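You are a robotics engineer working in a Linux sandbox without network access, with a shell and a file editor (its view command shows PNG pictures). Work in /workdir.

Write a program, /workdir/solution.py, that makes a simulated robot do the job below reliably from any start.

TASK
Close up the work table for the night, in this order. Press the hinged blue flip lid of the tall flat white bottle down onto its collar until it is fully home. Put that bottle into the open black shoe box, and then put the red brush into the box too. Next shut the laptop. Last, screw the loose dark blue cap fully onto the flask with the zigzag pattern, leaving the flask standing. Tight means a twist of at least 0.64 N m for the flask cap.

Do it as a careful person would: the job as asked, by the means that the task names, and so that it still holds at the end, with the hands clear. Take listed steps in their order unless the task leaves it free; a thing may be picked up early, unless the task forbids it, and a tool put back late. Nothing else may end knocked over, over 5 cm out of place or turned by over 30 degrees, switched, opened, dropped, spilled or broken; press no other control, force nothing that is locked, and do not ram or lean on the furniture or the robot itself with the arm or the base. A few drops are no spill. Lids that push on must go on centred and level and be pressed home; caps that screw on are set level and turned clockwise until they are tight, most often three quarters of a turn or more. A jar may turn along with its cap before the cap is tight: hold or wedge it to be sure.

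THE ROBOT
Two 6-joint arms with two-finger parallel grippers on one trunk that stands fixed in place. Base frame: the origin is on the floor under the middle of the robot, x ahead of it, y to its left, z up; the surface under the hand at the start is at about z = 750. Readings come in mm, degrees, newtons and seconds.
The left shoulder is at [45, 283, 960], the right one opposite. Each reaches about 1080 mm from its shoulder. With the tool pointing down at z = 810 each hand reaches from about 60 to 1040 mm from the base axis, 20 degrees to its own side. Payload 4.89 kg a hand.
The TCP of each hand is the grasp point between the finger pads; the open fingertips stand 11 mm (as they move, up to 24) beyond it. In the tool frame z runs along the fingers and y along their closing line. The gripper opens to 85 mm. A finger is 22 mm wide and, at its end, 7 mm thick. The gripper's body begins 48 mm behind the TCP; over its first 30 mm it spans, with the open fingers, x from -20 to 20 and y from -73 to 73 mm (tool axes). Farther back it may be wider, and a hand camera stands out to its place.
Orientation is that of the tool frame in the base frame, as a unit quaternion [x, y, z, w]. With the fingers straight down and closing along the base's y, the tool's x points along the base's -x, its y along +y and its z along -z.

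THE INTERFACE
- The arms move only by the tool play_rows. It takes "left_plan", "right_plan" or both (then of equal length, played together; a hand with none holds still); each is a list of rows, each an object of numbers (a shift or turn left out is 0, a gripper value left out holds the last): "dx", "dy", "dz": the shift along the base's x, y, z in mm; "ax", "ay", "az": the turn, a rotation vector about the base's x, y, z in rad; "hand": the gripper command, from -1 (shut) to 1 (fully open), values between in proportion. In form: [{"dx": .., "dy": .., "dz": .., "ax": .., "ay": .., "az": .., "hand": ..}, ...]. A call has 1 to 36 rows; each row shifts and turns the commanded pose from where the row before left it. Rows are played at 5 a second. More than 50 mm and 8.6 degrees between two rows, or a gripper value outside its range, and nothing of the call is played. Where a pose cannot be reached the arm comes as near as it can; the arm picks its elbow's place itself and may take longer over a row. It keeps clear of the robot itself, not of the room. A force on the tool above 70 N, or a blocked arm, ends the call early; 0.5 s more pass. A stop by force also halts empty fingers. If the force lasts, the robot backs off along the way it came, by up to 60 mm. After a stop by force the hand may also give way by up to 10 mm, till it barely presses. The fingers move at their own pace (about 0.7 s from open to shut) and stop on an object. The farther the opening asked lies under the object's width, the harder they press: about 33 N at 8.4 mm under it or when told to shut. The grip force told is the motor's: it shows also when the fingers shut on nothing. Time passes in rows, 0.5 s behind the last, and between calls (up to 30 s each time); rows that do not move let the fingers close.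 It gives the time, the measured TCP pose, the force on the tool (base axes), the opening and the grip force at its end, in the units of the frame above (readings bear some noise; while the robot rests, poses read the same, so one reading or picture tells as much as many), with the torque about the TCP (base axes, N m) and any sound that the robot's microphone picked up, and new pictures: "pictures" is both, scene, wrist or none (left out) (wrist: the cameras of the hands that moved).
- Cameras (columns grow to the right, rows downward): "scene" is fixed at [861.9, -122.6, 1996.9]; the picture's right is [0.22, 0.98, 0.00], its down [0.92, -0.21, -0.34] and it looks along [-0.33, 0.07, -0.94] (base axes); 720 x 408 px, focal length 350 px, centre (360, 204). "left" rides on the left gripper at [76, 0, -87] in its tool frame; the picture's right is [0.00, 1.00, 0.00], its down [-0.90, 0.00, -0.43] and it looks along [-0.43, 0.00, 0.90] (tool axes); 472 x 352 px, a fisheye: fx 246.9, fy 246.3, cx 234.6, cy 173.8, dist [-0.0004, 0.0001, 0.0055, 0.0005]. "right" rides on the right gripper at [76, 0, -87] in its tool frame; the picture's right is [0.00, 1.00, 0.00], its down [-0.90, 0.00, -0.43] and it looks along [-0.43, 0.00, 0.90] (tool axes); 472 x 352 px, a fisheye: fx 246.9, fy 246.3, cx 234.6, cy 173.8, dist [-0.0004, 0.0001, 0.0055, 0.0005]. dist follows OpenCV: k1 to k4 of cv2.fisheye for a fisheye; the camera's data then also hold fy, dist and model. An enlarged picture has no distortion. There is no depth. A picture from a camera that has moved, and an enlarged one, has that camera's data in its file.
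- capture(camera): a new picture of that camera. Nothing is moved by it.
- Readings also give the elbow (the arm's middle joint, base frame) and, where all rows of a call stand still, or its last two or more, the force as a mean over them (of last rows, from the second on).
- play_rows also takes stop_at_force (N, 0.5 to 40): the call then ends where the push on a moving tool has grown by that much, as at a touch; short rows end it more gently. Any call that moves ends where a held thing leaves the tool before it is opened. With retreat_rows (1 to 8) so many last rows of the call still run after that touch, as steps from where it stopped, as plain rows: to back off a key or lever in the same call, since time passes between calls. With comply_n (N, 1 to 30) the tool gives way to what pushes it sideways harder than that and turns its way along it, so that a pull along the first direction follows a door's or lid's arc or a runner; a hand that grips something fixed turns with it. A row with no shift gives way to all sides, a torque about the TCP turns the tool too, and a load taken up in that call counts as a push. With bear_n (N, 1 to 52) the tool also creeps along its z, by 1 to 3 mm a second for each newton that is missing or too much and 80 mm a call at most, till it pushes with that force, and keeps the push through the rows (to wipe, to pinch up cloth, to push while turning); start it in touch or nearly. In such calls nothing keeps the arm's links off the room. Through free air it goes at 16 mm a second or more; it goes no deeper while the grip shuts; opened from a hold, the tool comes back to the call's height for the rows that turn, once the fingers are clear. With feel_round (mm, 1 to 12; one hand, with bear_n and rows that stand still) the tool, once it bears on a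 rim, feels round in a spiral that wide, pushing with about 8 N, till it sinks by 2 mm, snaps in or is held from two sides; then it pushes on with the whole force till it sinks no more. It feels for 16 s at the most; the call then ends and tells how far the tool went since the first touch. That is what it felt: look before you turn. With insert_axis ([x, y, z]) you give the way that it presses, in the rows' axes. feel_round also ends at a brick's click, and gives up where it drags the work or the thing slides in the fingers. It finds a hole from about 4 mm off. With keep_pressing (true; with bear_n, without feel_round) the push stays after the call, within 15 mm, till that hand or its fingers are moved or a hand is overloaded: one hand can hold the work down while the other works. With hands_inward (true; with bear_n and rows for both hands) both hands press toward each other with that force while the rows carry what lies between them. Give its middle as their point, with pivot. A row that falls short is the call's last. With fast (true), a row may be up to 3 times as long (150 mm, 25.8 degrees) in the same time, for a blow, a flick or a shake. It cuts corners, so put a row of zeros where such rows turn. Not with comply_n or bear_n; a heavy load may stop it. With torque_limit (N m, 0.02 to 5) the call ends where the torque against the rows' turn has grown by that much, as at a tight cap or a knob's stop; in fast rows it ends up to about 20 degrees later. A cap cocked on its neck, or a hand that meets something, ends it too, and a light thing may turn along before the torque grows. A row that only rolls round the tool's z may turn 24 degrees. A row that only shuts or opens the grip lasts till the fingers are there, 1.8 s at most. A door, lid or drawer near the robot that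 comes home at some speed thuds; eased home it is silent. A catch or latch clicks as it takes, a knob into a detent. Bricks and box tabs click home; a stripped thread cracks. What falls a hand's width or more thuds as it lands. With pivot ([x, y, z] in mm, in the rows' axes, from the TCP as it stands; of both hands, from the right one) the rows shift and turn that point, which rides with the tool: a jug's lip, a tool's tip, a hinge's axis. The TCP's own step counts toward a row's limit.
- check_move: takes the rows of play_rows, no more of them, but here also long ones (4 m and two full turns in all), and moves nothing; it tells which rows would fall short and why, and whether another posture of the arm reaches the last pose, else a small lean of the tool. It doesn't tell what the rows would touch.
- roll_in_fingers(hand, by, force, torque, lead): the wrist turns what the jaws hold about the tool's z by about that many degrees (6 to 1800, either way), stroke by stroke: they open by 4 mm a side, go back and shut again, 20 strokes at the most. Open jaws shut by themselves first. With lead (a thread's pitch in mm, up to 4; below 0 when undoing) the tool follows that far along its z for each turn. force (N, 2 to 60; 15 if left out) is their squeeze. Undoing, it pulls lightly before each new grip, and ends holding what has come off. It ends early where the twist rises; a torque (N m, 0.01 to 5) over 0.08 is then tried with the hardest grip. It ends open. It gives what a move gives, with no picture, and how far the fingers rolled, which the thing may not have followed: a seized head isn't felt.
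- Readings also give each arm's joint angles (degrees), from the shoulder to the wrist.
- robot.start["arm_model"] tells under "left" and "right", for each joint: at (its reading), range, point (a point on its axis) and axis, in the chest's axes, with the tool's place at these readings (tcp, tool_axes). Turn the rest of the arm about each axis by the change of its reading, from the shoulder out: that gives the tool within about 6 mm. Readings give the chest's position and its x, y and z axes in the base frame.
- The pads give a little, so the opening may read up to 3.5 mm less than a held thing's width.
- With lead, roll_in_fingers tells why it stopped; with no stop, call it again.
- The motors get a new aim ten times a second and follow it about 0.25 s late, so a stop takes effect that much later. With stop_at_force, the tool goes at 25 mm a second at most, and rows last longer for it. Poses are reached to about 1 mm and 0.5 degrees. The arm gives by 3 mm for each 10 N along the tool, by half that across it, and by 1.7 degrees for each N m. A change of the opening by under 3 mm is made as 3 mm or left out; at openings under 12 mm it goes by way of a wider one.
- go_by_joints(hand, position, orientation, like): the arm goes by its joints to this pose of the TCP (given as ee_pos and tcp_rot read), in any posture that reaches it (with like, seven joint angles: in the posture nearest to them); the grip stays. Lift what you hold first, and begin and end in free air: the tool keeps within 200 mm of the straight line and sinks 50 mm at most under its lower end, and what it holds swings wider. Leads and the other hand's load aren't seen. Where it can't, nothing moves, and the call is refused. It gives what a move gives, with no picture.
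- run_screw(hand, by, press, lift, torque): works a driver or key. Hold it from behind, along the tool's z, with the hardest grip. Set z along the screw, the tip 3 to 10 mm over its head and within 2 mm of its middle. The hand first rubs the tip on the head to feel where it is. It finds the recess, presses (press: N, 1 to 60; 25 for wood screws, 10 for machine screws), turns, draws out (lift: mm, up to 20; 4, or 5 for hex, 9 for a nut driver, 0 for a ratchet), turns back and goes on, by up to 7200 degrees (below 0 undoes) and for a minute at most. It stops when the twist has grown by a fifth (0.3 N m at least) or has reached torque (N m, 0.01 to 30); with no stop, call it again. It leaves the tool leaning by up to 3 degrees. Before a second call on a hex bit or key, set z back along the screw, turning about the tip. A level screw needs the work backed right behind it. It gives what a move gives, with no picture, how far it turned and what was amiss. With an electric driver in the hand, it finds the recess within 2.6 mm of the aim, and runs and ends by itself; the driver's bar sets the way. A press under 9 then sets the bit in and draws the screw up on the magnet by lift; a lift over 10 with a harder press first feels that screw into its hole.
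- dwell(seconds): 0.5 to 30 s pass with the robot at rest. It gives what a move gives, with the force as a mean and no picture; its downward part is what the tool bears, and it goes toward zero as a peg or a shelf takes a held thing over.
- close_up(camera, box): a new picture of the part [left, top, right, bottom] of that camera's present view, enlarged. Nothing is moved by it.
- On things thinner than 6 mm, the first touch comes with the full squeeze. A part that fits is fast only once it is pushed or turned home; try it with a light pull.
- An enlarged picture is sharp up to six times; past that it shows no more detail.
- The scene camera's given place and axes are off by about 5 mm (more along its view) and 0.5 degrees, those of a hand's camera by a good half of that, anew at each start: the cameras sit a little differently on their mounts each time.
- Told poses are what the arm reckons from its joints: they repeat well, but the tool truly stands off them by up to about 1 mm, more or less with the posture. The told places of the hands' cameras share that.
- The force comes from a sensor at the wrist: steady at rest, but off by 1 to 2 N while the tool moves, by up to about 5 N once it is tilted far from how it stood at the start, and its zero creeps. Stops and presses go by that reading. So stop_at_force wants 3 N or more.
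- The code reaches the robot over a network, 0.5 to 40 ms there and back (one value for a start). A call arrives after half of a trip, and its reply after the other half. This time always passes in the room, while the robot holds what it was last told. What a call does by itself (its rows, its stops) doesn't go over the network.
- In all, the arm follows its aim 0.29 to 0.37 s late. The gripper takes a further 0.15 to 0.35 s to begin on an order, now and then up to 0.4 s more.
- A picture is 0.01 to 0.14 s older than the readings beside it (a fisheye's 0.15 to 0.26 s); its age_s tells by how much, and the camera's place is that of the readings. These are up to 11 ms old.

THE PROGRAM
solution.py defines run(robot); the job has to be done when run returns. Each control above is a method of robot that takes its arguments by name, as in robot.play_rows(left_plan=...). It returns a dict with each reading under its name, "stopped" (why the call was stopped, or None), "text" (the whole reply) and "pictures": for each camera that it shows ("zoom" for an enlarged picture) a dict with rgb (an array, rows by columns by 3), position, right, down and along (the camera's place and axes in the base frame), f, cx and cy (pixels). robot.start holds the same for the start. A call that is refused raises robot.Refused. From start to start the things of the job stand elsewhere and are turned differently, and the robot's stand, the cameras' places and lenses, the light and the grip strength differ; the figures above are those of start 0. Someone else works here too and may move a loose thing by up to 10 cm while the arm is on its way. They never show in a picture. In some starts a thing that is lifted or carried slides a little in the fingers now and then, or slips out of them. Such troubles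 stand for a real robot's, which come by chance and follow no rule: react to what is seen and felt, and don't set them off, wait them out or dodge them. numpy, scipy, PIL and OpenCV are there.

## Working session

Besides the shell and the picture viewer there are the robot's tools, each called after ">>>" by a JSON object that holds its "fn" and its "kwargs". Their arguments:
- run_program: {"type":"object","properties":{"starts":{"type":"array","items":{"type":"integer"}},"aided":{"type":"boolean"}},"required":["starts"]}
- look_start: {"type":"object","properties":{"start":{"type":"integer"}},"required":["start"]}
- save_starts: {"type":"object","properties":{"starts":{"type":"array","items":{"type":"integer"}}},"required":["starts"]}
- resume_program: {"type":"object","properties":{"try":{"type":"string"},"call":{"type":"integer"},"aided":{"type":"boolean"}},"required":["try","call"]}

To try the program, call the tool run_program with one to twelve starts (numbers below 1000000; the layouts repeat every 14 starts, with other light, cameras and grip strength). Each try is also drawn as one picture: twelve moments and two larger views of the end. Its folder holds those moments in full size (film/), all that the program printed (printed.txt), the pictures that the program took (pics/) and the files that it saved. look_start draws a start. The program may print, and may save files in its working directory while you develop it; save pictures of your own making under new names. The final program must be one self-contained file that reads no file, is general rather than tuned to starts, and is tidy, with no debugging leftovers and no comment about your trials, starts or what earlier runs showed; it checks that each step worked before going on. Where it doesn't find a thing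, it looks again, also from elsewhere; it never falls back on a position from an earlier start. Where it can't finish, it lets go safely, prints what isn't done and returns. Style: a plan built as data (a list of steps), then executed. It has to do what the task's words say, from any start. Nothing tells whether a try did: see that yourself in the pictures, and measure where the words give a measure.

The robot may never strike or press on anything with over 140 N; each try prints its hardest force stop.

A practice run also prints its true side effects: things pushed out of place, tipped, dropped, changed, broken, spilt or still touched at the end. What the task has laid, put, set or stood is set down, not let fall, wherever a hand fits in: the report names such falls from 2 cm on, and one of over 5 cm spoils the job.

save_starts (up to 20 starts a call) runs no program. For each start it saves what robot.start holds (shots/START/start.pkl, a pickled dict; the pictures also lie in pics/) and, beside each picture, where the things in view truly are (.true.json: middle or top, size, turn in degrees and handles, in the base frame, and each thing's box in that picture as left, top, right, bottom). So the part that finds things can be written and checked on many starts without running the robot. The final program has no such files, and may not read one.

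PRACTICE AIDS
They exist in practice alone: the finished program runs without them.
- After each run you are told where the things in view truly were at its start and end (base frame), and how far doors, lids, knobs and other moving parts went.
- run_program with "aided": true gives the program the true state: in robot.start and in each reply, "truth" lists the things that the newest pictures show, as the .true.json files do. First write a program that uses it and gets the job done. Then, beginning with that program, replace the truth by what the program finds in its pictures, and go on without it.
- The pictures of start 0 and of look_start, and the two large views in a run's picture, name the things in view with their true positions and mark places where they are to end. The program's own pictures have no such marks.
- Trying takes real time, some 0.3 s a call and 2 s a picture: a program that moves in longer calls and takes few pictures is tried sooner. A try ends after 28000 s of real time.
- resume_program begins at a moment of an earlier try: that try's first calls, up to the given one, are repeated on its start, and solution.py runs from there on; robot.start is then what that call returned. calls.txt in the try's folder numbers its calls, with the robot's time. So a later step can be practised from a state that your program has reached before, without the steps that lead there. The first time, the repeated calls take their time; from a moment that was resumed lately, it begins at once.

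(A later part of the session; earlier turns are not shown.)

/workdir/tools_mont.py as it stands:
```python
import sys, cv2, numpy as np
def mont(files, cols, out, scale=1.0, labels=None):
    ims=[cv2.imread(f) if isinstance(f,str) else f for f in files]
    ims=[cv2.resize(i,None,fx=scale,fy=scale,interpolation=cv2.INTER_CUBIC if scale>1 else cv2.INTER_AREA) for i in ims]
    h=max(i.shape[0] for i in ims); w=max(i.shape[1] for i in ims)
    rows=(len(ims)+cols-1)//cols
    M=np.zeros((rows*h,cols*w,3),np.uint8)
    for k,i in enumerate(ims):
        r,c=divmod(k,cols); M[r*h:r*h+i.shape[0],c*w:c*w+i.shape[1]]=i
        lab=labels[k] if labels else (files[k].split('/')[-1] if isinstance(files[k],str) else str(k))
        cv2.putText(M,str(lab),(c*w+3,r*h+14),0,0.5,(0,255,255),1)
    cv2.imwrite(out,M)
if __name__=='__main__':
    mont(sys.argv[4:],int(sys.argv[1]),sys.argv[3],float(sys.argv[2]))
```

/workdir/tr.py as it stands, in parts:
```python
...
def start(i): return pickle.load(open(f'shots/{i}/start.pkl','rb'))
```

View /workdir/tmp/m0.png

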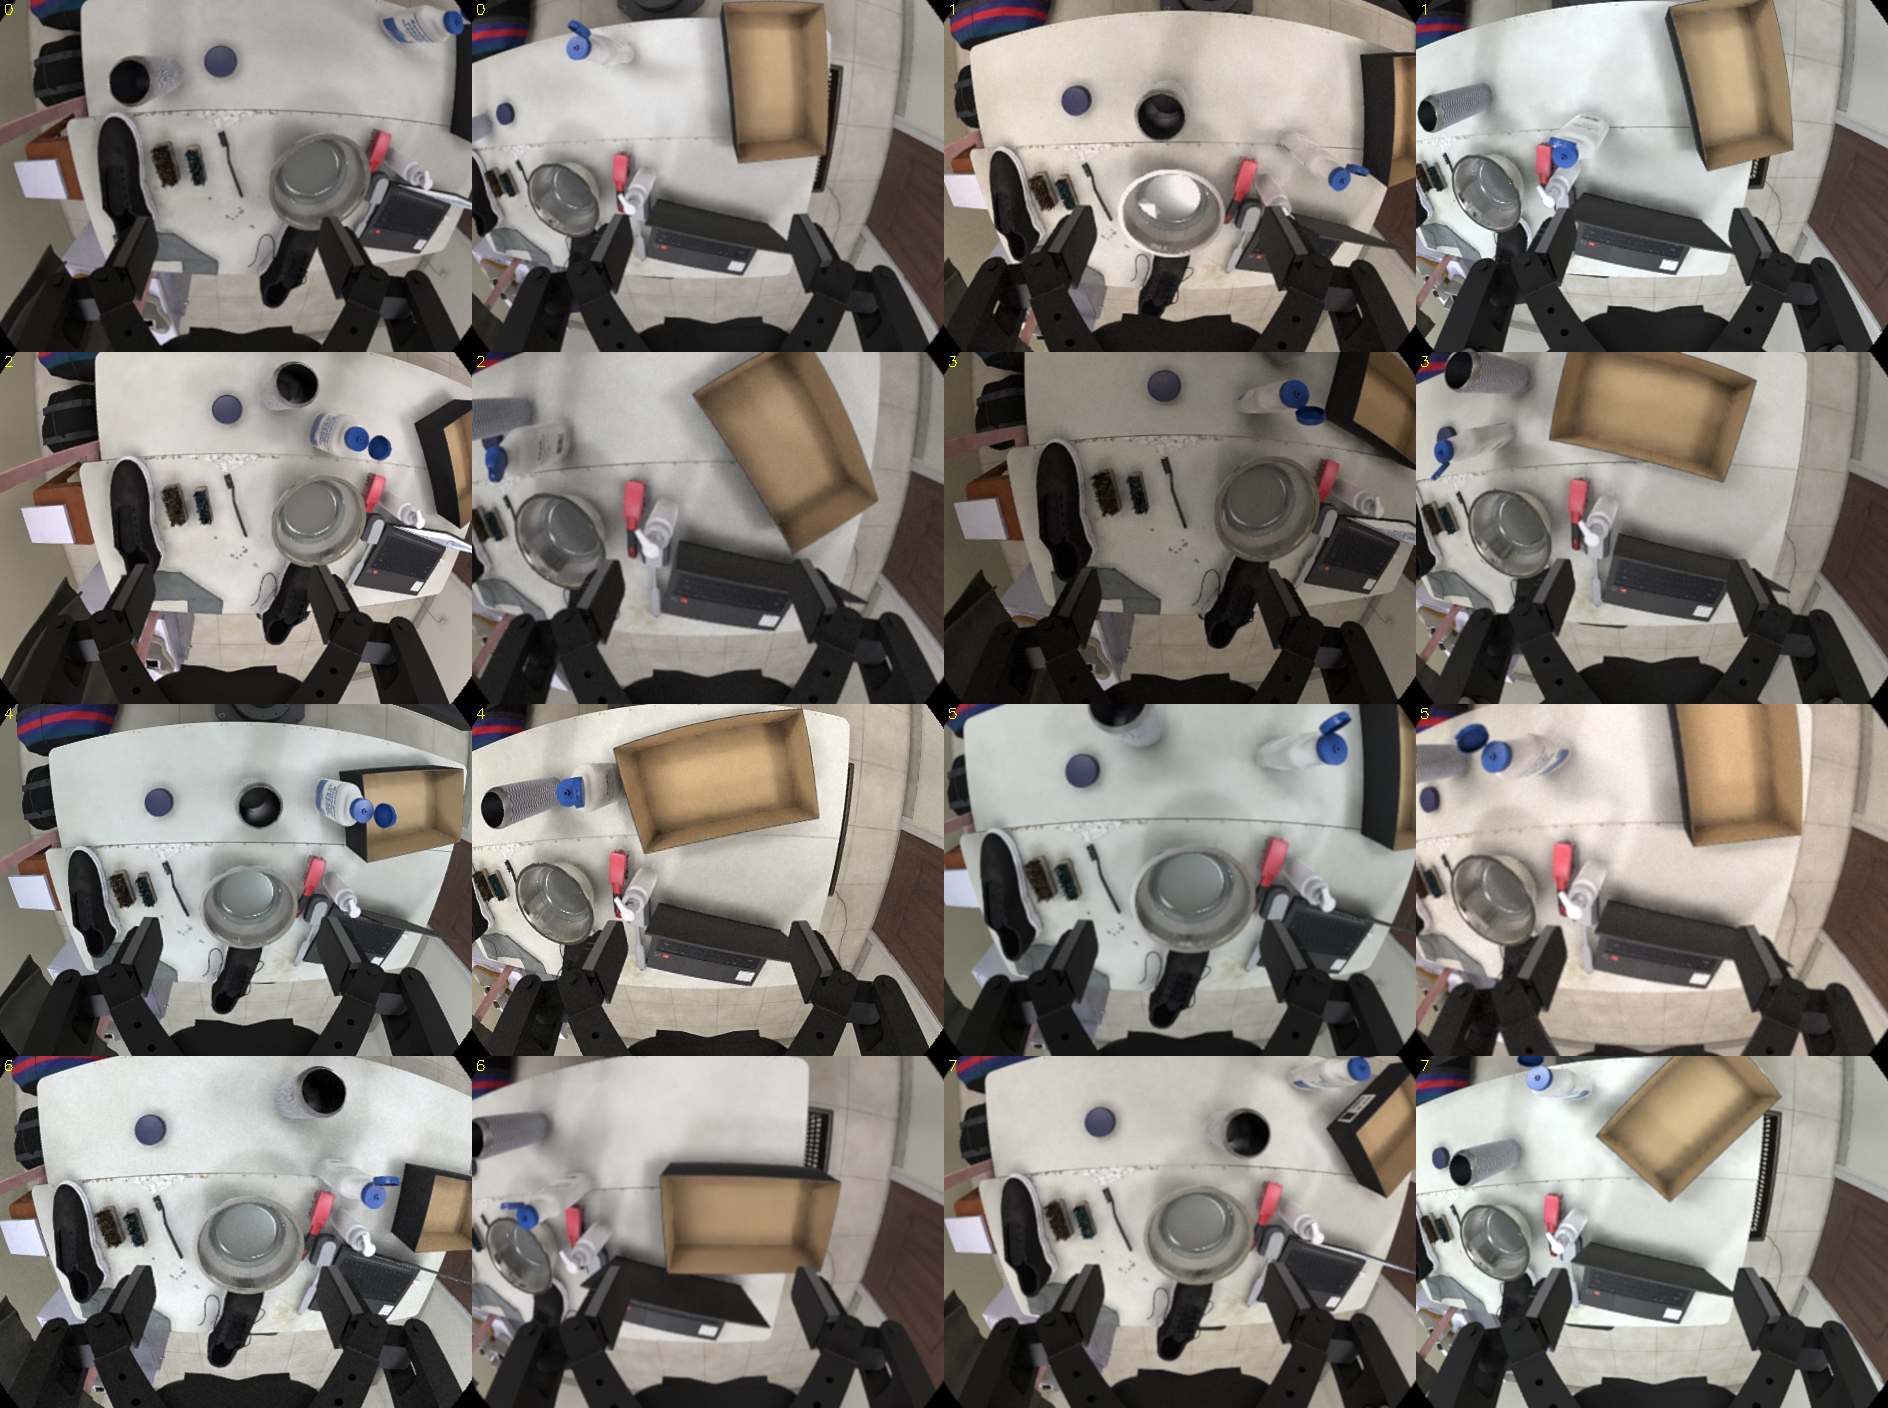

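View /workdir/tmp/m1.png

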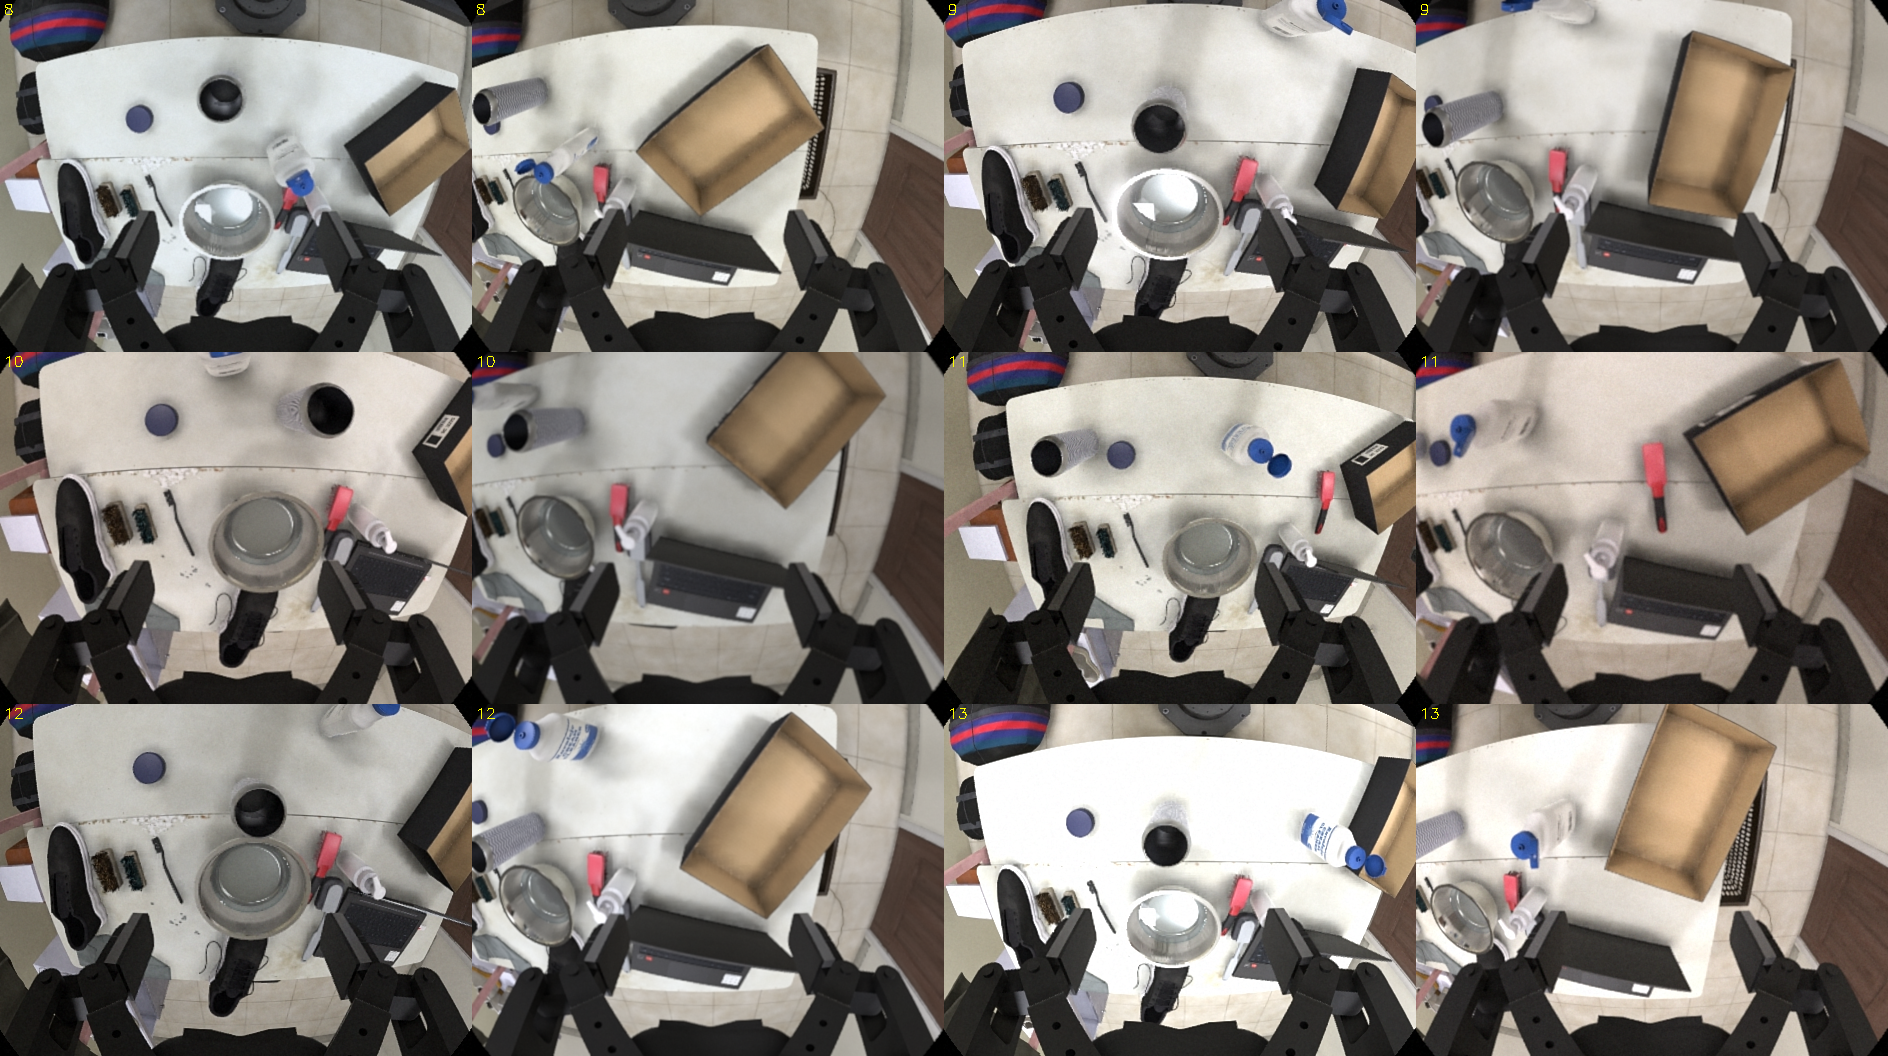

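```bash
cd /workdir; cat > solution.py <<'E'
import numpy as np, os, sys, pickle, time
from scipy.spatial.transform import Rotation as Rot
def down(yaw):
    return Rot.from_euler('z',yaw,degrees=True).as_matrix()@np.diag([-1.,1,-1])
class B:
    def __init__(s,robot): s.r=robot; s.last=robot.start
    def pose(s,h): return np.array(s.last[h+'_ee_pos']),Rot.from_quat(s.last[h+'_tcp_rot']).as_matrix()
    def move(s,h,p,R=None,hand=None,**kw):
        p0,R0=s.pose(h); R=R0 if R is None else R
        d=np.array(p)-p0; w=Rot.from_matrix(R@R0.T).as_rotvec()
        n=int(max(1,np.ceil(np.linalg.norm(d)/45),np.ceil(np.degrees(np.linalg.norm(w))/8)))
        row=dict(dx=d[0]/n,dy=d[1]/n,dz=d[2]/n,ax=w[0]/n,ay=w[1]/n,az=w[2]/n)
        if hand is not None: row['hand']=hand
        t=time.time()
        s.last=s.r.play_rows(**{h+'_plan':[row]*n},**kw)
        print('move',h,np.round(p,1),'->',s.last[h+'_ee_pos'],s.last['stopped'],s.last['time'],round(time.time()-t,2))
        return s.last
def run(robot):
    print(os.getcwd(),os.listdir('.'),__file__, sys.path)
    print([a for a in dir(robot) if not a.startswith('_')])
    print(robot.start['truth'])
    b=B(robot)
    r=b.move('left',[420,35,1060],down(0),pictures='wrist')
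    print(r['text']); print(r.keys())
    z=robot.close_up(camera='left',box=[150,20,320,150]); print(z['text']); print(z.keys(),{k:(v if k!='rgb' else v.shape) for k,v in z['pictures']['zoom'].items()})
    r=b.move('left',[700,9,1000],down(-11),pictures='wrist')
    z=robot.close_up(camera='left',box=[150,20,320,200])
    r=b.move('left',[600,260,1150],down(0),pictures='wrist')
    r=b.move('right',[560,-465,1050],down(0),pictures='wrist')
    z=robot.close_up(camera='right',box=[170,50,300,180])
    r=b.move('right',[540,-340,1050],down(0))
    r=b.move('right',[540,-340,900],down(0),pictures='wrist')
    z=robot.close_up(camera='right',box=[170,50,300,180])
    r=b.move('right',[540,-340,1100],down(0))
    R=Rot.from_euler('x',-60,degrees=True).as_matrix()@down(-90)
    r=b.move('right',[520,-300,1020],R,pictures='wrist')
    z=robot.close_up(camera='right',box=[170,50,300,180])
    r=robot.check_move(left_plan=[dict(dx=600,dz=-350)]); print(r)
E
```

```text
(no output)
```

>>> {"fn": "run_program", "kwargs": {"starts": [0], "aided": true}}

```text
start 0: the program ran to its end; ended at 17 s after 14 calls; force stops 0; side effects: none; picture: runs/003_start0/film.png
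truly, at the start (base frame, mm): cream cleaner flip lid middle [360.0, 52.0, 974.0], turned to 110.0 degrees (shut 0.0, open 150.0); cream cleaner middle [385.0, 35.0, 853.0], turned 56.0 degrees; shoe box middle [456.0, 375.0, 808.0], turned -173.0 degrees; red sole brush middle [726.0, 9.0, 770.0], turned 79.0 degrees; laptop lid middle [777.0, 268.0, 866.0], turned to 111.0 degrees (shut 0.0, open 111.0); zigzag-patterned flask middle [522.0, -465.0, 850.0], turned 49.0 degrees; foam cleaner pump middle [696.0, 77.0, 908.0], slid to -0.0 (shut 0.0, open 13.0); flask cap middle [500.0, -350.0, 761.0], turned 90.0 degrees; pump collar middle [700.0, 79.0, 823.0], turned -60.0 degrees; stiff nylon shoe brush middle [725.0, -408.0, 768.0], turned 99.0 degrees; narrow detail brush middle [732.0, -327.0, 755.0], turned 107.0 degrees
truly, at the end (base frame, mm): cream cleaner flip lid middle [360.0, 52.0, 974.0], turned to 110.0 degrees (shut 0.0, open 150.0); cream cleaner middle [385.0, 35.0, 853.0], turned 56.0 degrees; shoe box middle [456.0, 375.0, 808.0], turned -173.0 degrees; red sole brush middle [726.0, 9.0, 770.0], turned 79.0 degrees; laptop lid middle [777.0, 268.0, 866.0], turned to 111.0 degrees (shut 0.0, open 111.0); zigzag-patterned flask middle [522.0, -465.0, 850.0], turned 49.0 degrees; flask cap middle [500.0, -350.0, 761.0], turned 90.0 degrees; foam cleaner pump middle [696.0, 77.0, 908.0], slid to -0.0 (shut 0.0, open 13.0); narrow detail brush middle [732.0, -327.0, 755.0], turned 107.0 degrees; stiff nylon shoe brush middle [725.0, -408.0, 768.0], turned 99.0 degrees; pump collar middle [700.0, 79.0, 823.0], turned -60.0 degrees; steel bowl middle [737.0, -143.0, 798.0], turned 90.0 degrees; horsehair shoe brush middle [721.0, -476.0, 772.0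], turned 99.0 degrees; foam cleaner bottle middle [700.0, 79.0, 812.0], turned -60.0 degrees; tongue of the black left trainer middle [748.0, -581.0, 838.0], turned to -0.0 degrees (shut 0.0, open 50.0); black left trainer middle [746.0, -579.0, 811.0], turned 98.0 degrees
truly, parts that move: cream cleaner flip lid turns from 0 (shut) to 150 (open) degrees: 110 at the start, 110 to 110 on the way, 110 at the end; laptop lid turns from 0 (shut) to 111 (open) degrees: 111 at the start, 111 to 111 on the way, 111 at the end; foam cleaner pump slides from 0 (shut) to 13 (open) mm: -0 at the start, -0 to -0 on the way, -0 at the end; laptop esc key slides from 0 (shut) to 2 (open) mm: -0 at the start, -0 to -0 on the way, -0 at the end; laptop grave key slides from 0 (shut) to 2 (open) mm: -0 at the start, -0 to -0 on the way, -0 at the end; laptop f one key slides from 0 (shut) to 2 (open) mm: -0 at the start, -0 to -0 on the way, -0 at the end; laptop one key slides from 0 (shut) to 2 (open) mm: -0 at the start, -0 to -0 on the way, -0 at the end; laptop tab key slides from 0 (shut) to 2 (open) mm: -0 at the start, -0 to -0 on the way, -0 at the end
is': [-0.57, -0.82, 0.0], 'pivot': [368.0, 46.0, 957.0], 'now': 110.0, 'shut_open': [0.0, 150.0]}, {'name': 'cream cleaner', 'centre': [385.0, 35.0, 853.0], 'size': [80.0, 46.0, 205.0], 'yaw': 56.0, 'tilt': 0, 'foot_top_z': [750.0, 955.0]}, {'name': 'shoe box', 'centre': [456.0, 375.0, 808.0], 'size': [311.0, 191.0, 116.0], 'yaw': -173.0, 'tilt': 0, 'foot_top_z': [750.0, 866.0]}, {'name': 'red sole brush', 'centre': [726.0, 9.0, 770.0], 'size': [37.0, 192.0, 40.0], 'yaw': 79.0, 'tilt': 0, 'foot_top_z': [750.0, 790.0]}, {'name': 'laptop lid', 'centre': [777.0, 268.0, 866.0], 'handles': [[740.0, 279.0, 967.0]], 'moves': 'turns',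 'axis': [-0.27, -0.96, 0.0], 'pivot': [819.0, 257.0, 766.0], 'now': 111.0, 'shut_open': [0.0, 111.0]}, {'name': 'zigzag-patterned flask', 'centre': [522.0, -465.0, 850.0], 'size': [74.0, 74.0, 200.0], 'yaw': 49.0, 'tilt': 0, 'foot_top_z': [750.0, 950.0]}, {'name': 'flask cap', 'centre': [500.0, -350.0, 761.0], 'size': [66.0, 66.0, 23.0], 'yaw': 90.0, 'tilt': 0, 'foot_top_z': [750.0, 773.0]}, {'name': 'foam cleaner pump', 'centre': [696.0, 77.0, 908.0], 'handles': [[700.0, 79.0, 919.0]], 'moves': 'slides', 'axis': [0.0, 0.0, -1.0], 'now': -0.0, 'shut_open': [0.0, 13.0]}, {'name': 'narrow detail brush', 'centre': [732.0, -327.0, 755.0], 'size': [16.0, 172.0, 10.0], 'yaw': 107.0, 'tilt': 0, 'foot_top_z': [750.0, 760.0]}, {'name': 'stiff nylon shoe brush', 'centre': [725.0, -408.0, 768.0], 'size': [31.0, 92.0, 36.0], 'yaw': 99.0, 'tilt': 0, 'foot_top_z': [750.0, 786.0]}, {'name': 'pump collar', 'centre': [700.0, 79.0, 823.0], 'size': [44.0, 44.0, 132.0], 'yaw': -60.0, 'tilt': 0, 'foot_top_z': [757.0, 889.0]}, {'name': 'steel bowl', 'centre': [737.0, -143.0, 798.0], 'size': [226.0, 223.0, 96.0], 'yaw': 90.0, 'tilt': 0, 'foot_top_z': [750.0, 846.0]}, {'name': 'horsehair shoe brush', 'centre': [721.0, -476.0, 772.0], 'size': [41.0, 98.0, 44.0], 'yaw': 99.0, 'tilt': 0, 'foot_top_z': [750.0, 794.0]}, {'name': 'foam cleaner bottle', 'centre': [700.0, 79.0, 812.0], 'size': [49.0, 49.0, 124.0], 'yaw': -60.0, 'tilt': 0, 'foot_top_z': [750.0, 873.0]}, {'name': 'tongue of the black left trainer', 'centre': [748.0, -581.0, 838.0], 'handles': [[793.0, -574.0, 868.0]], 'moves': 'turns', 'axis': [0.14, -0.99, 0.0], 'pivot': [698.0, -588.0, 814.0], 'now': -0.0, 'shut_open': [0.0, 50.0]}, {'name': 'black left trainer', 'centre': [746.0, -579.0, 811.0], 'size': [112.0, 305.0, 122.0], 'yaw':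 98.0, 'tilt': 0, 'foot_top_z': [750.0, 872.0]}], 'pictures': {}}
```

```bash
cd /workdir; ls runs/003_start0 runs/003_start0/*/; cut -c1-420 runs/003_start0/printed.txt; cat runs/003_start0/calls.txt | cut -c1-200
```

```text
runs/003_start0:
calls.txt
film
film.png
pics
printed.txt
solution.py

runs/003_start0/film/:
00_0s.png
01_0s.png
02_8s.png
03_8s.png
04_8s.png
05_8s.png
06_14s.png
07_14s.png
08_14s.png
09_14s.png
10_17s.png
11_17s.png

runs/003_start0/pics/:
000_left.json
000_left.png
000_right.json
000_right.png
000_scene.json
000_scene.png
001_left.json
001_left.png
002_zoom.json
002_zoom.png
003_left.json
003_left.png
004_zoom.json
004_zoom.png
005_left.json
005_left.png
007_right.json
007_right.png
008_zoom.json
008_zoom.png
010_right.json
010_right.png
011_zoom.json
011_zoom.png
014_right.json
014_right.png
015_zoom.json
015_zoom.png
['Refused', 'start']
[{'name': 'cream cleaner flip lid', 'centre': [360.0, 52.0, 974.0], 'handles': [[356.0, 55.0, 996.0]], 'moves': 'turns', 'axis': [-0.57, -0.82, 0.0], 'pivot': [368.0, 46.0, 957.0], 'now': 110.0, 'shut_open': [0.0, 150.0]}, {'name': 'cream cleaner', 'centre': [385.0, 35.0, 853.0], 'size': [80.0, 46.0, 205.0], 'yaw': 56.0, 'tilt': 0, 'foot_top_z': [750.0, 955.0]}, {'name': 'shoe box', 'centre': [456.0, 375.0, 808.0], '
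move left [ 420   35 1060] -> [420.2, 34.1, 1059.6] None 2.1 1.43
time: 2.1
left_ee_pos: [420.2, 34.1, 1059.6]
left_tcp_rot: [-0.001, 1.0, 0.002, -0.001]
left_force: [0.0, 0.1, 0.9]
left_moment: [-0.02, 0.02, 0.0]
left_grip_width: 85.1
left_gripper_force: 0.0
left_joint angles: [32.3, 3.8, 0.0, 98.3, 101.9, 90.1, 32.4]
left_elbow: [79.9, 399.0, 1383.7]
right_ee_pos: [586.2, -320.8, 1183.8]
right_tcp_rot: [-0.001, 1.0, 0.0, 0.001]
right_force: [-0.2, -0.3, 0.2]
right_moment: [0.03, -0.03, 0.0]
right_grip_width: 85.1
right_gripper_force: 0.1
right_joint angles: [-3.8, 3.8, 0.0, 80.1, 84.0, 90.0, -3.9]
right_elbow: [89.0, -415.0, 1383.8]
left joints allow a turn about the tool's z of: [200.0, -140.0]
chest position: [-0.1, 0.1, 960.1]
chest axes: [[1.0, 0.0, 0.0], [0.0, 1.0, 0.0], [0.0, 0.0, 1.0]]
dict_keys(['stopped', 'text', 'time', 'left_ee_pos', 'left_tcp_rot', 'left_force', 'left_moment', 'left_grip_width', 'left_gripper_force', 'left_joint angles', 'left_elbow', 'right_ee_pos', 'right_tcp_rot', 'right_force', 'right_moment', 'right_grip_width', 'right_gripper_force', 'right_joint angles', 'right_elbow', "left joints allow a turn about the tool's z of", 'chest position', 'chest axes', 'truth', 'pictures']
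2.29 times; it has an f, cx and cy of its own
dict_keys(['stopped', 'text', '2.29 times; it has an f, cx and cy of its own', 'truth', 'pictures']) {'position': array([ 343.4,   34.5, 1146.8]), 'right': array([-0.0019,  1.    ,  0.0018]), 'down': array([9.033e-01, 9.000e-04, 4.290e-01]), 'along': array([ 0.429 ,  0.0025, -0.9033]), 'f': 565.5, 'cx': 234.6, 'cy': 477.3, 'age_s': 0.158, 'rgb': (472, 472, 3)}
move left [ 700    9 1000] -> [700.0, 9.4, 1000.1] None 4.4 1.46
move left [ 600  260 1150] -> [600.6, 259.8, 1150.7] None 7.5 1.87
move right [ 560 -465 1050] -> [560.1, -465.2, 1050.2] None 9.2 1.07
move right [ 540 -340 1050] -> [539.9, -339.9, 1049.2] None 10.5 0.5
move right [ 540 -340  900] -> [540.2, -339.5, 900.5] None 12.0 1.04
move right [ 540 -340 1100] -> [540.1, -340.1, 1100.0] None 13.8 0.66
move right [ 520 -300 1020] -> [520.5, -299.6, 1020.5] None 17.2 1.7
{'stopped': None, 'text': 'left hand would fall short: row 1 (row 1: joint 3 at its end (1 is at the shoulder); short by 303.0 mm and 0.0 degrees; no clear posture reaches the last pose from here)', 'left hand would fall short': 'row 1 (row 1: joint 3 at its end (1 is at the shoulder); short by 303.0 mm and 0.0 degrees; no clear posture reaches the last pose from here)', 'truth': [{'name': 'cream cleaner flip lid', '
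1 2.1 s play_rows
2 2.1 s close_up
3 4.4 s play_rows
4 4.5 s close_up
5 7.5 s play_rows
6 9.2 s play_rows
7 9.2 s close_up
8 10.5 s play_rows
9 12.0 s play_rows
10 12.0 s close_up
11 13.8 s play_rows
12 17.2 s play_rows
13 17.2 s close_up
14 17.3 s check_move
```

```bash
cd /workdir; python3 tools_mont.py 4 1.0 tmp/m0.png runs/003_start0/pics/0{01,02,03,04,05,07,08,10,11,14,15}*.png
```

```text
(no output)
```

View /workdir/tmp/m0.png

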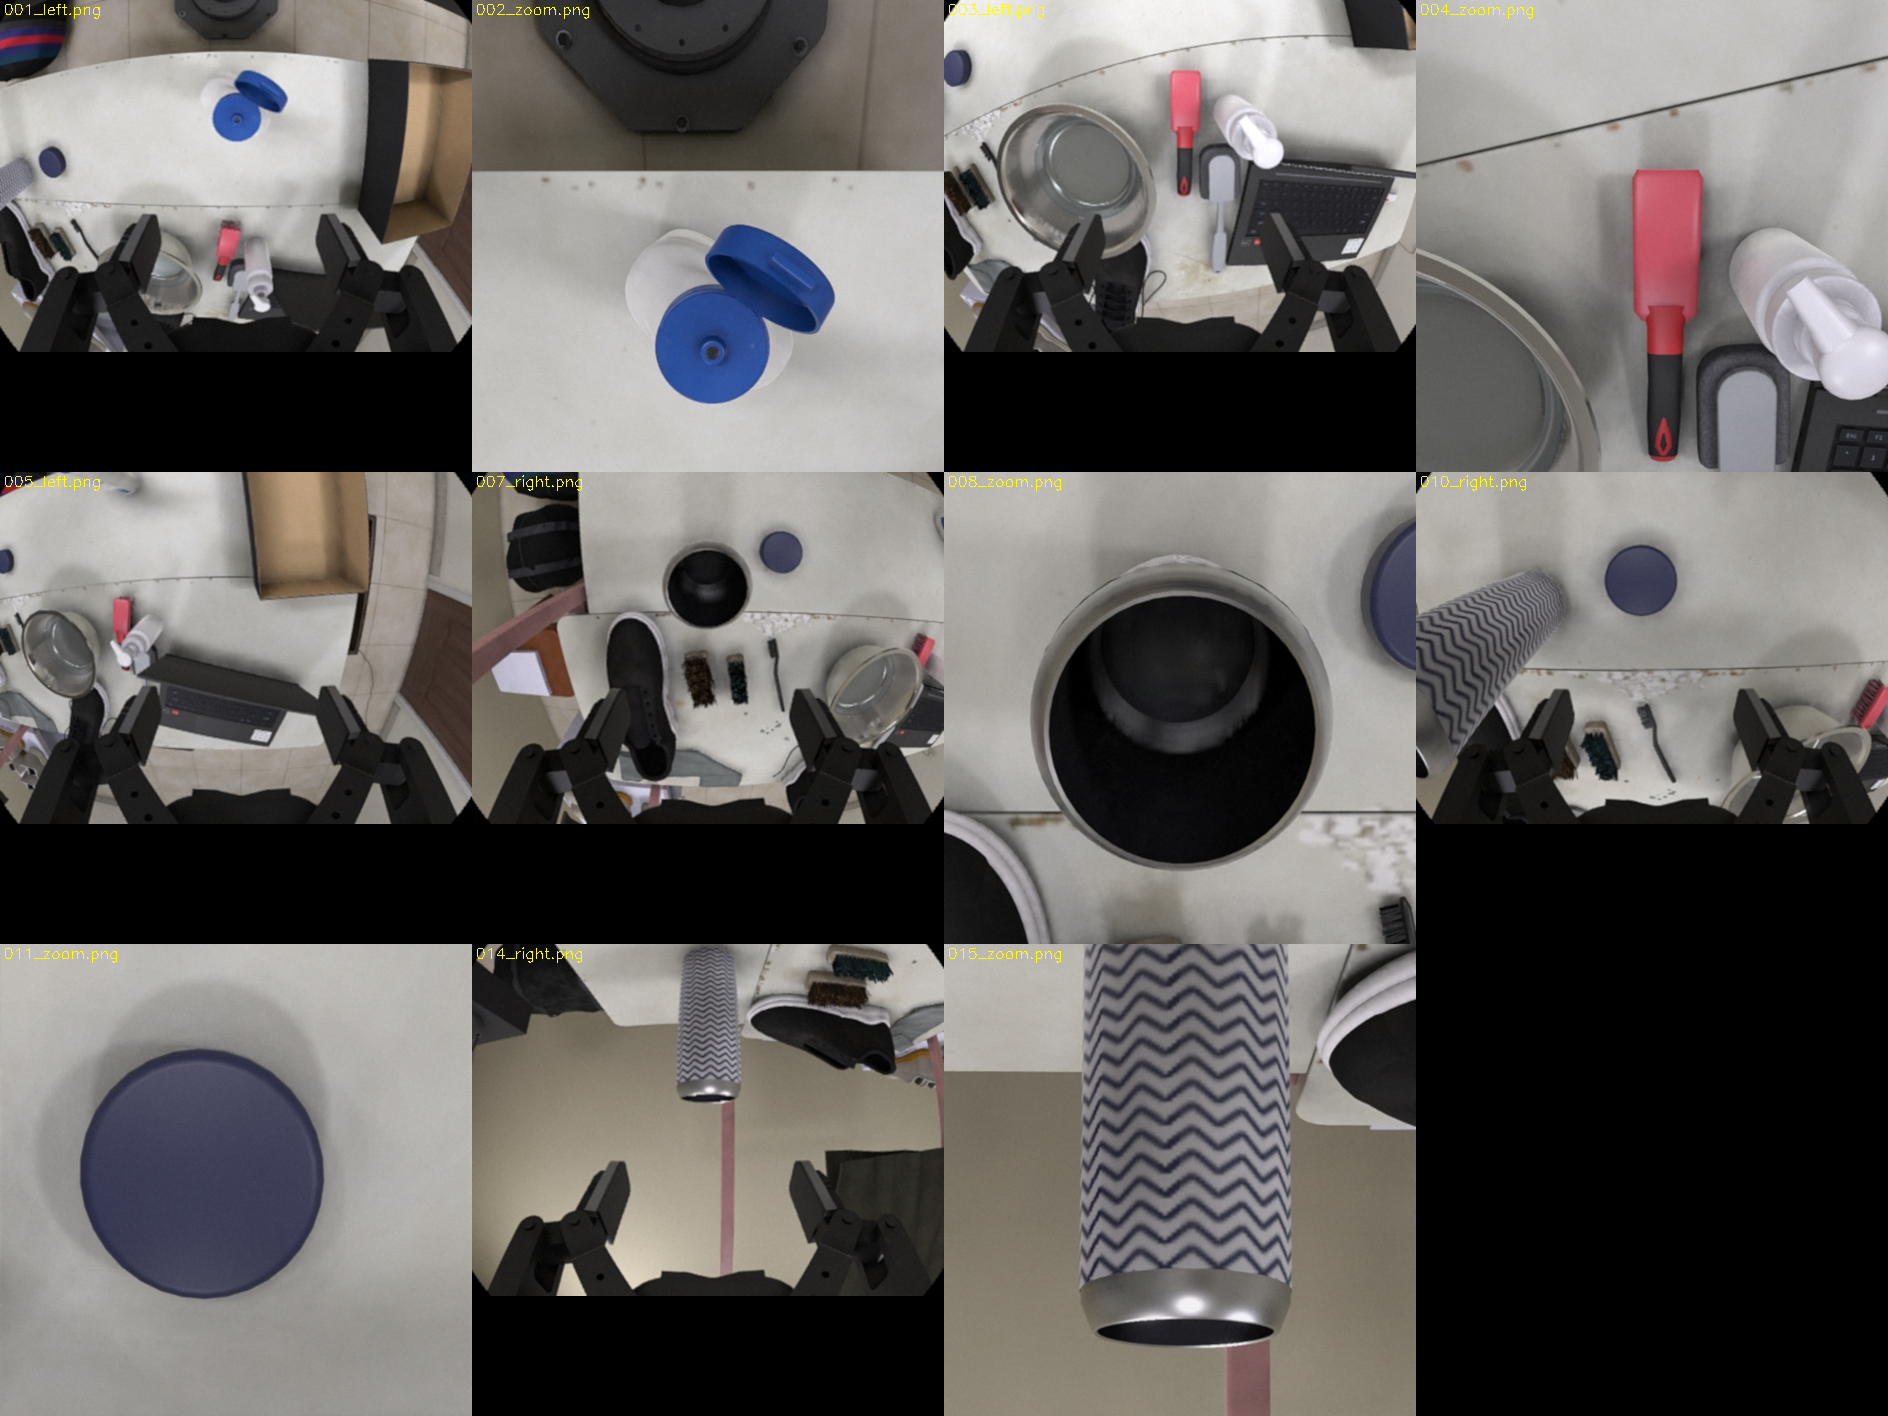

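```bash
mkdir -p /workdir/src; cd /workdir; cat > src/x_core.py <<'E'
import numpy as np, time, pickle, cv2
from scipy.spatial.transform import Rotation as Rot
Z=np.array([0.,0,1])
def unit(v): v=np.asarray(v,float); return v/np.linalg.norm(v)
def heading(a): return np.array([np.cos(np.radians(a)),np.sin(np.radians(a)),0.])
def azim(v): return np.degrees(np.arctan2(v[1],v[0]))
def turn(axis,deg): return Rot.from_rotvec(unit(axis)*np.radians(deg)).as_matrix()
def down(yaw,lean=0): return turn(Z,yaw)@turn([0,1,0],-lean)@np.diag([-1.,1,-1])
class B:
    def __init__(s,robot):
        s.r=robot; s.last=robot.start; s.T={}; s.upd(robot.start)
    def upd(s,r):
        for t in r.get('truth',[]): s.T[t['name']]=t
        if 'left_ee_pos' in r: s.last=r
        return r
    def pose(s,h): return np.array(s.last[h+'_ee_pos']),Rot.from_quat(s.last[h+'_tcp_rot']).as_matrix()
    def show(s,h,tag=''):
        l=s.last
        extra=[x for x in l['text'].split('\n') if not x.startswith(('time','left','right','chest'))]
        print(tag,h,l['time'],l[h+'_ee_pos'],'F',l[h+'_force'],'M',l[h+'_moment'],'w',l[h+'_grip_width'],l[h+'_gripper_force'],'q',np.round(l[h+'_joint angles']).astype(int).tolist(),l['stopped'] or '',*extra)
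    def path(s,h,pts,hand=None,step=45,astep=8,still=0,tag='',**kw):
        p0,R0=s.pose(h); rows=[]
        for p,R in pts:
            R=R0 if R is None else R; p=p0 if p is None else np.array(p,float)
            d=p-p0; w=Rot.from_matrix(R@R0.T).as_rotvec()
            n=int(max(1,np.ceil(np.linalg.norm(d)/step),np.ceil(np.degrees(np.linalg.norm(w))/astep)))
            row=dict(dx=d[0]/n,dy=d[1]/n,dz=d[2]/n,ax=w[0]/n,ay=w[1]/n,az=w[2]/n)
            if hand is not None: row['hand']=hand
            rows+=[row]*n; p0,R0=p,R
        rows+=[dict(dx=0)]*still
        while rows:
            k=dict(kw)
            if len(rows)>36: k.pop('pictures',None)
            s.upd(s.r.play_rows(**{h+'_plan':rows[:36]},**k)); rows=rows[36:]
            if s.last['stopped']: break
        s.show(h,tag)
        return s.last
    def move(s,h,p,R=None,**kw): return s.path(h,[(p,R)],**kw)
    def by(s,h,d,**kw): return s.move(h,s.pose(h)[0]+np.array(d,float),**kw)
    def grip(s,h,w,**kw):
        s.upd(s.r.play_rows(**{h+'_plan':[dict(hand=max(-1,min(1,w/42.5-1)))]},**kw)); s.show(h,'grip')
    def zoom(s,h,box): return s.upd(s.r.close_up(camera=h,box=box))
    def cap(s,h): return s.upd(s.r.capture(camera=h))
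E
cat > src/e1.py <<'E'
def run(robot):
    b=B(robot)
    # start 12: side views with the right camera; bottle at (345,21), yaw 146
    c=np.array(b.T['cream cleaner']['centre'])
    b.move('left',[500,450,1250],down(0))
    h='right'
    def camview(target,az,dist,lean):
        R=down(az,lean); along=R@np.array([-.43,0,.9]); cam=np.array(target)-dist*along
        return cam-R@np.array([76,0,-87]),R
    p,R=camview([345,21,900],56,330,45)
    b.move(h,[p[0],p[1],1150],R); b.move(h,p,R,pictures='wrist')
    b.zoom(h,[200,80,270,150]); b.zoom(h,[140,80,330,270])
    b.by(h,[0,0,100])
    p,R=camview([345,21,900],146,330,30)
    b.move(h,[p[0],p[1],1180],R); b.move(h,p,R,pictures='wrist')
    b.zoom(h,[200,80,270,150]); b.zoom(h,[140,80,330,270])
    b.by(h,[0,0,100])
    b.move(h,[400,-300,1180],down(0))
    # touch the table
    b.grip(h,0)
    b.move(h,[330,-400,810],down(0),pictures='wrist')
    b.by(h,[0,0,-60],stop_at_force=5)
    b.by(h,[0,0,0],still=3)
    b.by(h,[0,0,-3],still=3)
    b.by(h,[0,0,0],still=3)
    b.by(h,[0,0,0],still=3)
    b.by(h,[0,0,30],still=3)
    for w in (85,70,40):
        b.grip(h,w,pictures='wrist')
        b.by(h,[0,0,-60],stop_at_force=5)
        b.by(h,[0,0,30],still=3)
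    b.grip(h,85)
    b.by(h,[0,0,100])
    b.zoom('scene',[400,140,460,280])
    b.zoom('scene',[310,0,430,130])
E
cat src/x_core.py src/e1.py > solution.py
```

```text
(no output)
```

>>> {"fn": "run_program", "kwargs": {"starts": [12], "aided": true}}

```text
start 12: the program ran to its end; ended at 49 s after 33 calls; force stops 0; side effects: none; picture: runs/004_start12/film.png
truly, at the start (base frame, mm): cream cleaner flip lid middle [328.0, -4.0, 974.0], turned to 110.0 degrees (shut 0.0, open 150.0); cream cleaner middle [345.0, 21.0, 853.0], turned 146.0 degrees; shoe box middle [505.0, 381.0, 808.0], turned 146.0 degrees; red sole brush middle [676.0, 9.0, 770.0], turned 78.0 degrees; laptop lid middle [728.0, 268.0, 866.0], turned to 111.0 degrees (shut 0.0, open 111.0); zigzag-patterned flask middle [515.0, -148.0, 850.0], turned 91.0 degrees; foam cleaner pump middle [646.0, 77.0, 908.0], slid to -0.0 (shut 0.0, open 13.0); pump collar middle [650.0, 79.0, 823.0], turned -60.0 degrees; steel bowl middle [687.0, -144.0, 798.0], turned 90.0 degrees; foam cleaner bottle middle [650.0, 79.0, 812.0], turned -60.0 degrees
truly, at the end (base frame, mm): cream cleaner flip lid middle [328.0, -4.0, 974.0], turned to 110.0 degrees (shut 0.0, open 150.0); cream cleaner middle [345.0, 21.0, 853.0], turned 146.0 degrees; shoe box middle [505.0, 381.0, 808.0], turned 146.0 degrees; red sole brush middle [676.0, 9.0, 770.0], turned 78.0 degrees; laptop lid middle [728.0, 268.0, 866.0], turned to 111.0 degrees (shut 0.0, open 111.0); zigzag-patterned flask middle [515.0, -148.0, 850.0], turned 91.0 degrees; flask cap middle [450.0, -350.0, 761.0], turned 90.0 degrees; stiff nylon shoe brush middle [675.0, -408.0, 768.0], turned 99.0 degrees;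 horsehair shoe brush middle [671.0, -476.0, 772.0], turned 99.0 degrees; narrow detail brush middle [682.0, -327.0, 755.0], turned 107.0 degrees; tongue of the black left trainer middle [698.0, -581.0, 838.0], turned to -0.0 degrees (shut 0.0, open 50.0); black left trainer middle [696.0, -579.0, 811.0], turned 98.0 degrees
truly, parts that move: cream cleaner flip lid turns from 0 (shut) to 150 (open) degrees: 110 at the start, 110 to 110 on the way, 110 at the end; laptop lid turns from 0 (shut) to 111 (open) degrees: 111 at the start, 111 to 111 on the way, 111 at the end; foam cleaner pump slides from 0 (shut) to 13 (open) mm: -0 at the start, -0 to -0 on the way, -0 at the end; laptop esc key slides from 0 (shut) to 2 (open) mm: -0 at the start, -0 to -0 on the way, -0 at the end; tongue of the black left trainer turns from 0 (shut) to 50 (open) degrees: -0 at the start, -0 to -0 on the way, -0 at the end
0.0 q [15, 12, 0, 75, 67, 68, -134] 
 right 17.8 [399.2, -299.5, 1179.1] F [-0.4, 0.4, -0.6] M [-0.07, -0.07, 0.0] w 85.1 0.1 q [-2, -21, 0, 102, 81, 90, -3] 
grip right 19.7 [399.2, -299.4, 1179.1] F [-0.5, 0.6, -0.6] M [-0.09, -0.08, 0.0] w 0.0 20.3 q [-2, -21, 0, 102, 81, 90, -3] 
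 right 22.2 [329.7, -400.5, 810.3] F [-0.3, -0.2, 0.0] M [0.01, -0.06, 0.01] w 0.0 20.6 q [-25, -12, 0, 157, 146, 90, -26] 
 right 24.4 [329.8, -400.4, 775.7] F [0.0, -0.2, 0.1] M [0.02, 0.0, 0.02] w 0.0 21.2 q [-25, 0, 0, 160, 160, 90, -25] 
 right 25.9 [329.9, -400.3, 775.7] F [-0.1, -0.1, 0.3] M [0.0, -0.01, 0.02] w 0.0 20.4 q [-25, 0, 0, 160, 160, 90, -25] 
 right 26.8 [329.8, -400.4, 775.7] F [-0.2, -0.1, 0.1] M [0.0, -0.03, 0.02] w 0.0 20.5 q [-25, 0, 0, 160, 160, 90, -25] 
 right 28.3 [329.8, -400.4, 775.7] F [-0.2, -0.3, 0.2] M [0.03, -0.03, 0.02] w 0.0 20.5 q [-25, 0, 0, 160, 160, 90, -25] 
 right 29.8 [329.8, -400.4, 775.7] F [-0.2, -0.2, 0.3] M [0.01, -0.02, 0.02] w 0.0 20.5 q [-25, 0, 0, 160, 160, 90, -25] 
 right 31.3 [329.6, -399.7, 806.1] F [-0.1, -0.2, 0.1] M [0.02, -0.02, 0.01] w 0.0 20.7 q [-25, -10, 0, 158, 147, 90, -25] 
grip right 33.2 [329.6, -399.7, 806.0] F [0.0, -0.1, -0.1] M [0.0, 0.01, 0.01] w 85.1 0.1 q [-25, -10, 0, 158, 147, 90, -25] 
 right 35.3 [329.7, -400.1, 777.3] F [0.2, 0.0, 0.5] M [-0.01, 0.01, 0.01] w 85.1 0.1 q [-25, -1, 0, 160, 159, 90, -25] 
 right 36.8 [329.8, -400.2, 807.3] F [-0.1, -0.1, -0.2] M [0.01, -0.01, 0.0] w 85.1 0.0 q [-25, -11, 0, 158, 147, 90, -25] 
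grip right 38.1 [329.8, -400.2, 807.3] F [-0.5, 0.0, -0.2] M [0.0, -0.07, 0.0] w 70.4 0.0 q [-25, -11, 0, 158, 147, 90, -25] 
 right 40.2 [329.3, -400.4, 778.8] F [-0.7, -0.1, 0.5] M [0.01, -0.09, 0.0] w 70.4 0.1 q [-25, -1, 0, 160, 158, 90, -26] 
 right 41.7 [329.2, -399.7, 808.4] F [-0.1, 0.1, -0.6] M [-0.01, -0.03, 0.0] w 70.4 0.0 q [-25, -11, 0, 158, 146, 90, -25] 
grip right 43.0 [329.2, -399.7, 808.4] F [0.3, 0.1, -0.4] M [-0.02, 0.04, 0.01] w 40.5 0.1 q [-25, -11, 0, 158, 146, 90, -25] 
 right 45.1 [329.0, -399.9, 779.7] F [-0.3, 0.5, 0.7] M [-0.08, -0.05, 0.02] w 40.5 0.1 q [-25, -2, 0, 160, 158, 90, -25] 
 right 46.6 [328.5, -399.7, 809.8] F [0.2, 0.0, -0.1] M [0.0, 0.03, 0.01] w 40.5 0.1 q [-25, -12, 0, 157, 146, 90, -25] 
grip right 48.1 [328.5, -399.7, 809.8] F [-0.1, 0.1, 0.3] M [-0.02, -0.02, 0.01] w 85.1 0.0 q [-25, -12, 0, 157, 146, 90, -25] 
 right 49.4 [328.8, -400.2, 909.6] F [0.1, -0.3, 0.1] M [0.04, 0.0, 0.0] w 85.1 0.0 q [-25, -31, 0, 147, 116, 90, -25]
```

```bash
cd /workdir; head -14 runs/004_start12/printed.txt | cut -c1-260; ls runs/004_start12/pics/*.png; python3 tools_mont.py 4 1.0 tmp/m0.png $(ls runs/004_start12/pics/*.png | grep -v 000_ | head -12)
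```

```text
 left 1.7 [500.0, 450.1, 1250.2] F [-0.2, 0.0, -0.8] M [0.01, -0.03, 0.0] w 85.1 0.0 q [-22, -8, 0, 81, 74, 90, -22] 
 right 4.2 [235.1, -140.8, 1149.7] F [2.7, -0.2, -1.1] M [0.1, 0.2, 0.27] w 85.1 0.0 q [2, -63, 0, 136, 104, 56, -44] 
 right 5.8 [236.0, -140.6, 1002.7] F [1.8, -0.1, -0.9] M [0.04, 0.11, 0.16] w 85.1 0.0 q [2, -67, 0, 157, 120, 55, -44] 
 right 7.4 [236.0, -141.3, 1102.3] F [1.9, -0.2, -0.9] M [0.08, 0.12, 0.15] w 85.1 0.0 q [1, -65, 0, 142, 107, 54, -45] 
 right 10.5 [479.9, -69.0, 1179.7] F [-2.5, 0.2, 1.0] M [-0.07, -0.34, -0.08] w 85.1 0.2 q [16, 13, 0, 70, 62, 68, -135] 
 right 11.9 [478.3, -69.6, 1049.2] F [-1.3, 0.2, 1.6] M [-0.09, -0.25, -0.03] w 85.1 0.2 q [15, 13, 0, 89, 82, 68, -134] 
 right 13.3 [478.9, -69.7, 1149.0] F [-2.4, 0.4, 0.3] M [-0.07, -0.3, -0.07] w 85.1 0.0 q [15, 12, 0, 75, 67, 68, -134] 
 right 17.8 [399.2, -299.5, 1179.1] F [-0.4, 0.4, -0.6] M [-0.07, -0.07, 0.0] w 85.1 0.1 q [-2, -21, 0, 102, 81, 90, -3] 
grip right 19.7 [399.2, -299.4, 1179.1] F [-0.5, 0.6, -0.6] M [-0.09, -0.08, 0.0] w 0.0 20.3 q [-2, -21, 0, 102, 81, 90, -3] 
 right 22.2 [329.7, -400.5, 810.3] F [-0.3, -0.2, 0.0] M [0.01, -0.06, 0.01] w 0.0 20.6 q [-25, -12, 0, 157, 146, 90, -26] 
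 right 24.4 [329.8, -400.4, 775.7] F [0.0, -0.2, 0.1] M [0.02, 0.0, 0.02] w 0.0 21.2 q [-25, 0, 0, 160, 160, 90, -25] 
 right 25.9 [329.9, -400.3, 775.7] F [-0.1, -0.1, 0.3] M [0.0, -0.01, 0.02] w 0.0 20.4 q [-25, 0, 0, 160, 160, 90, -25] 
 right 26.8 [329.8, -400.4, 775.7] F [-0.2, -0.1, 0.1] M [0.0, -0.03, 0.02] w 0.0 20.5 q [-25, 0, 0, 160, 160, 90, -25] 
 right 28.3 [329.8, -400.4, 775.7] F [-0.2, -0.3, 0.2] M [0.03, -0.03, 0.02] w 0.0 20.5 q [-25, 0, 0, 160, 160, 90, -25] 
runs/004_start12/pics/000_left.png
runs/004_start12/pics/000_right.png
runs/004_start12/pics/000_scene.png
runs/004_start12/pics/003_right.png
runs/004_start12/pics/005_zoom.png
runs/004_start12/pics/006_zoom.png
runs/004_start12/pics/009_right.png
runs/004_start12/pics/011_zoom.png
runs/004_start12/pics/012_zoom.png
runs/004_start12/pics/017_right.png
runs/004_start12/pics/026_right.png
runs/004_start12/pics/030_right.png
runs/004_start12/pics/034_right.png
runs/004_start12/pics/040_zoom.png
runs/004_start12/pics/041_zoom.png
```

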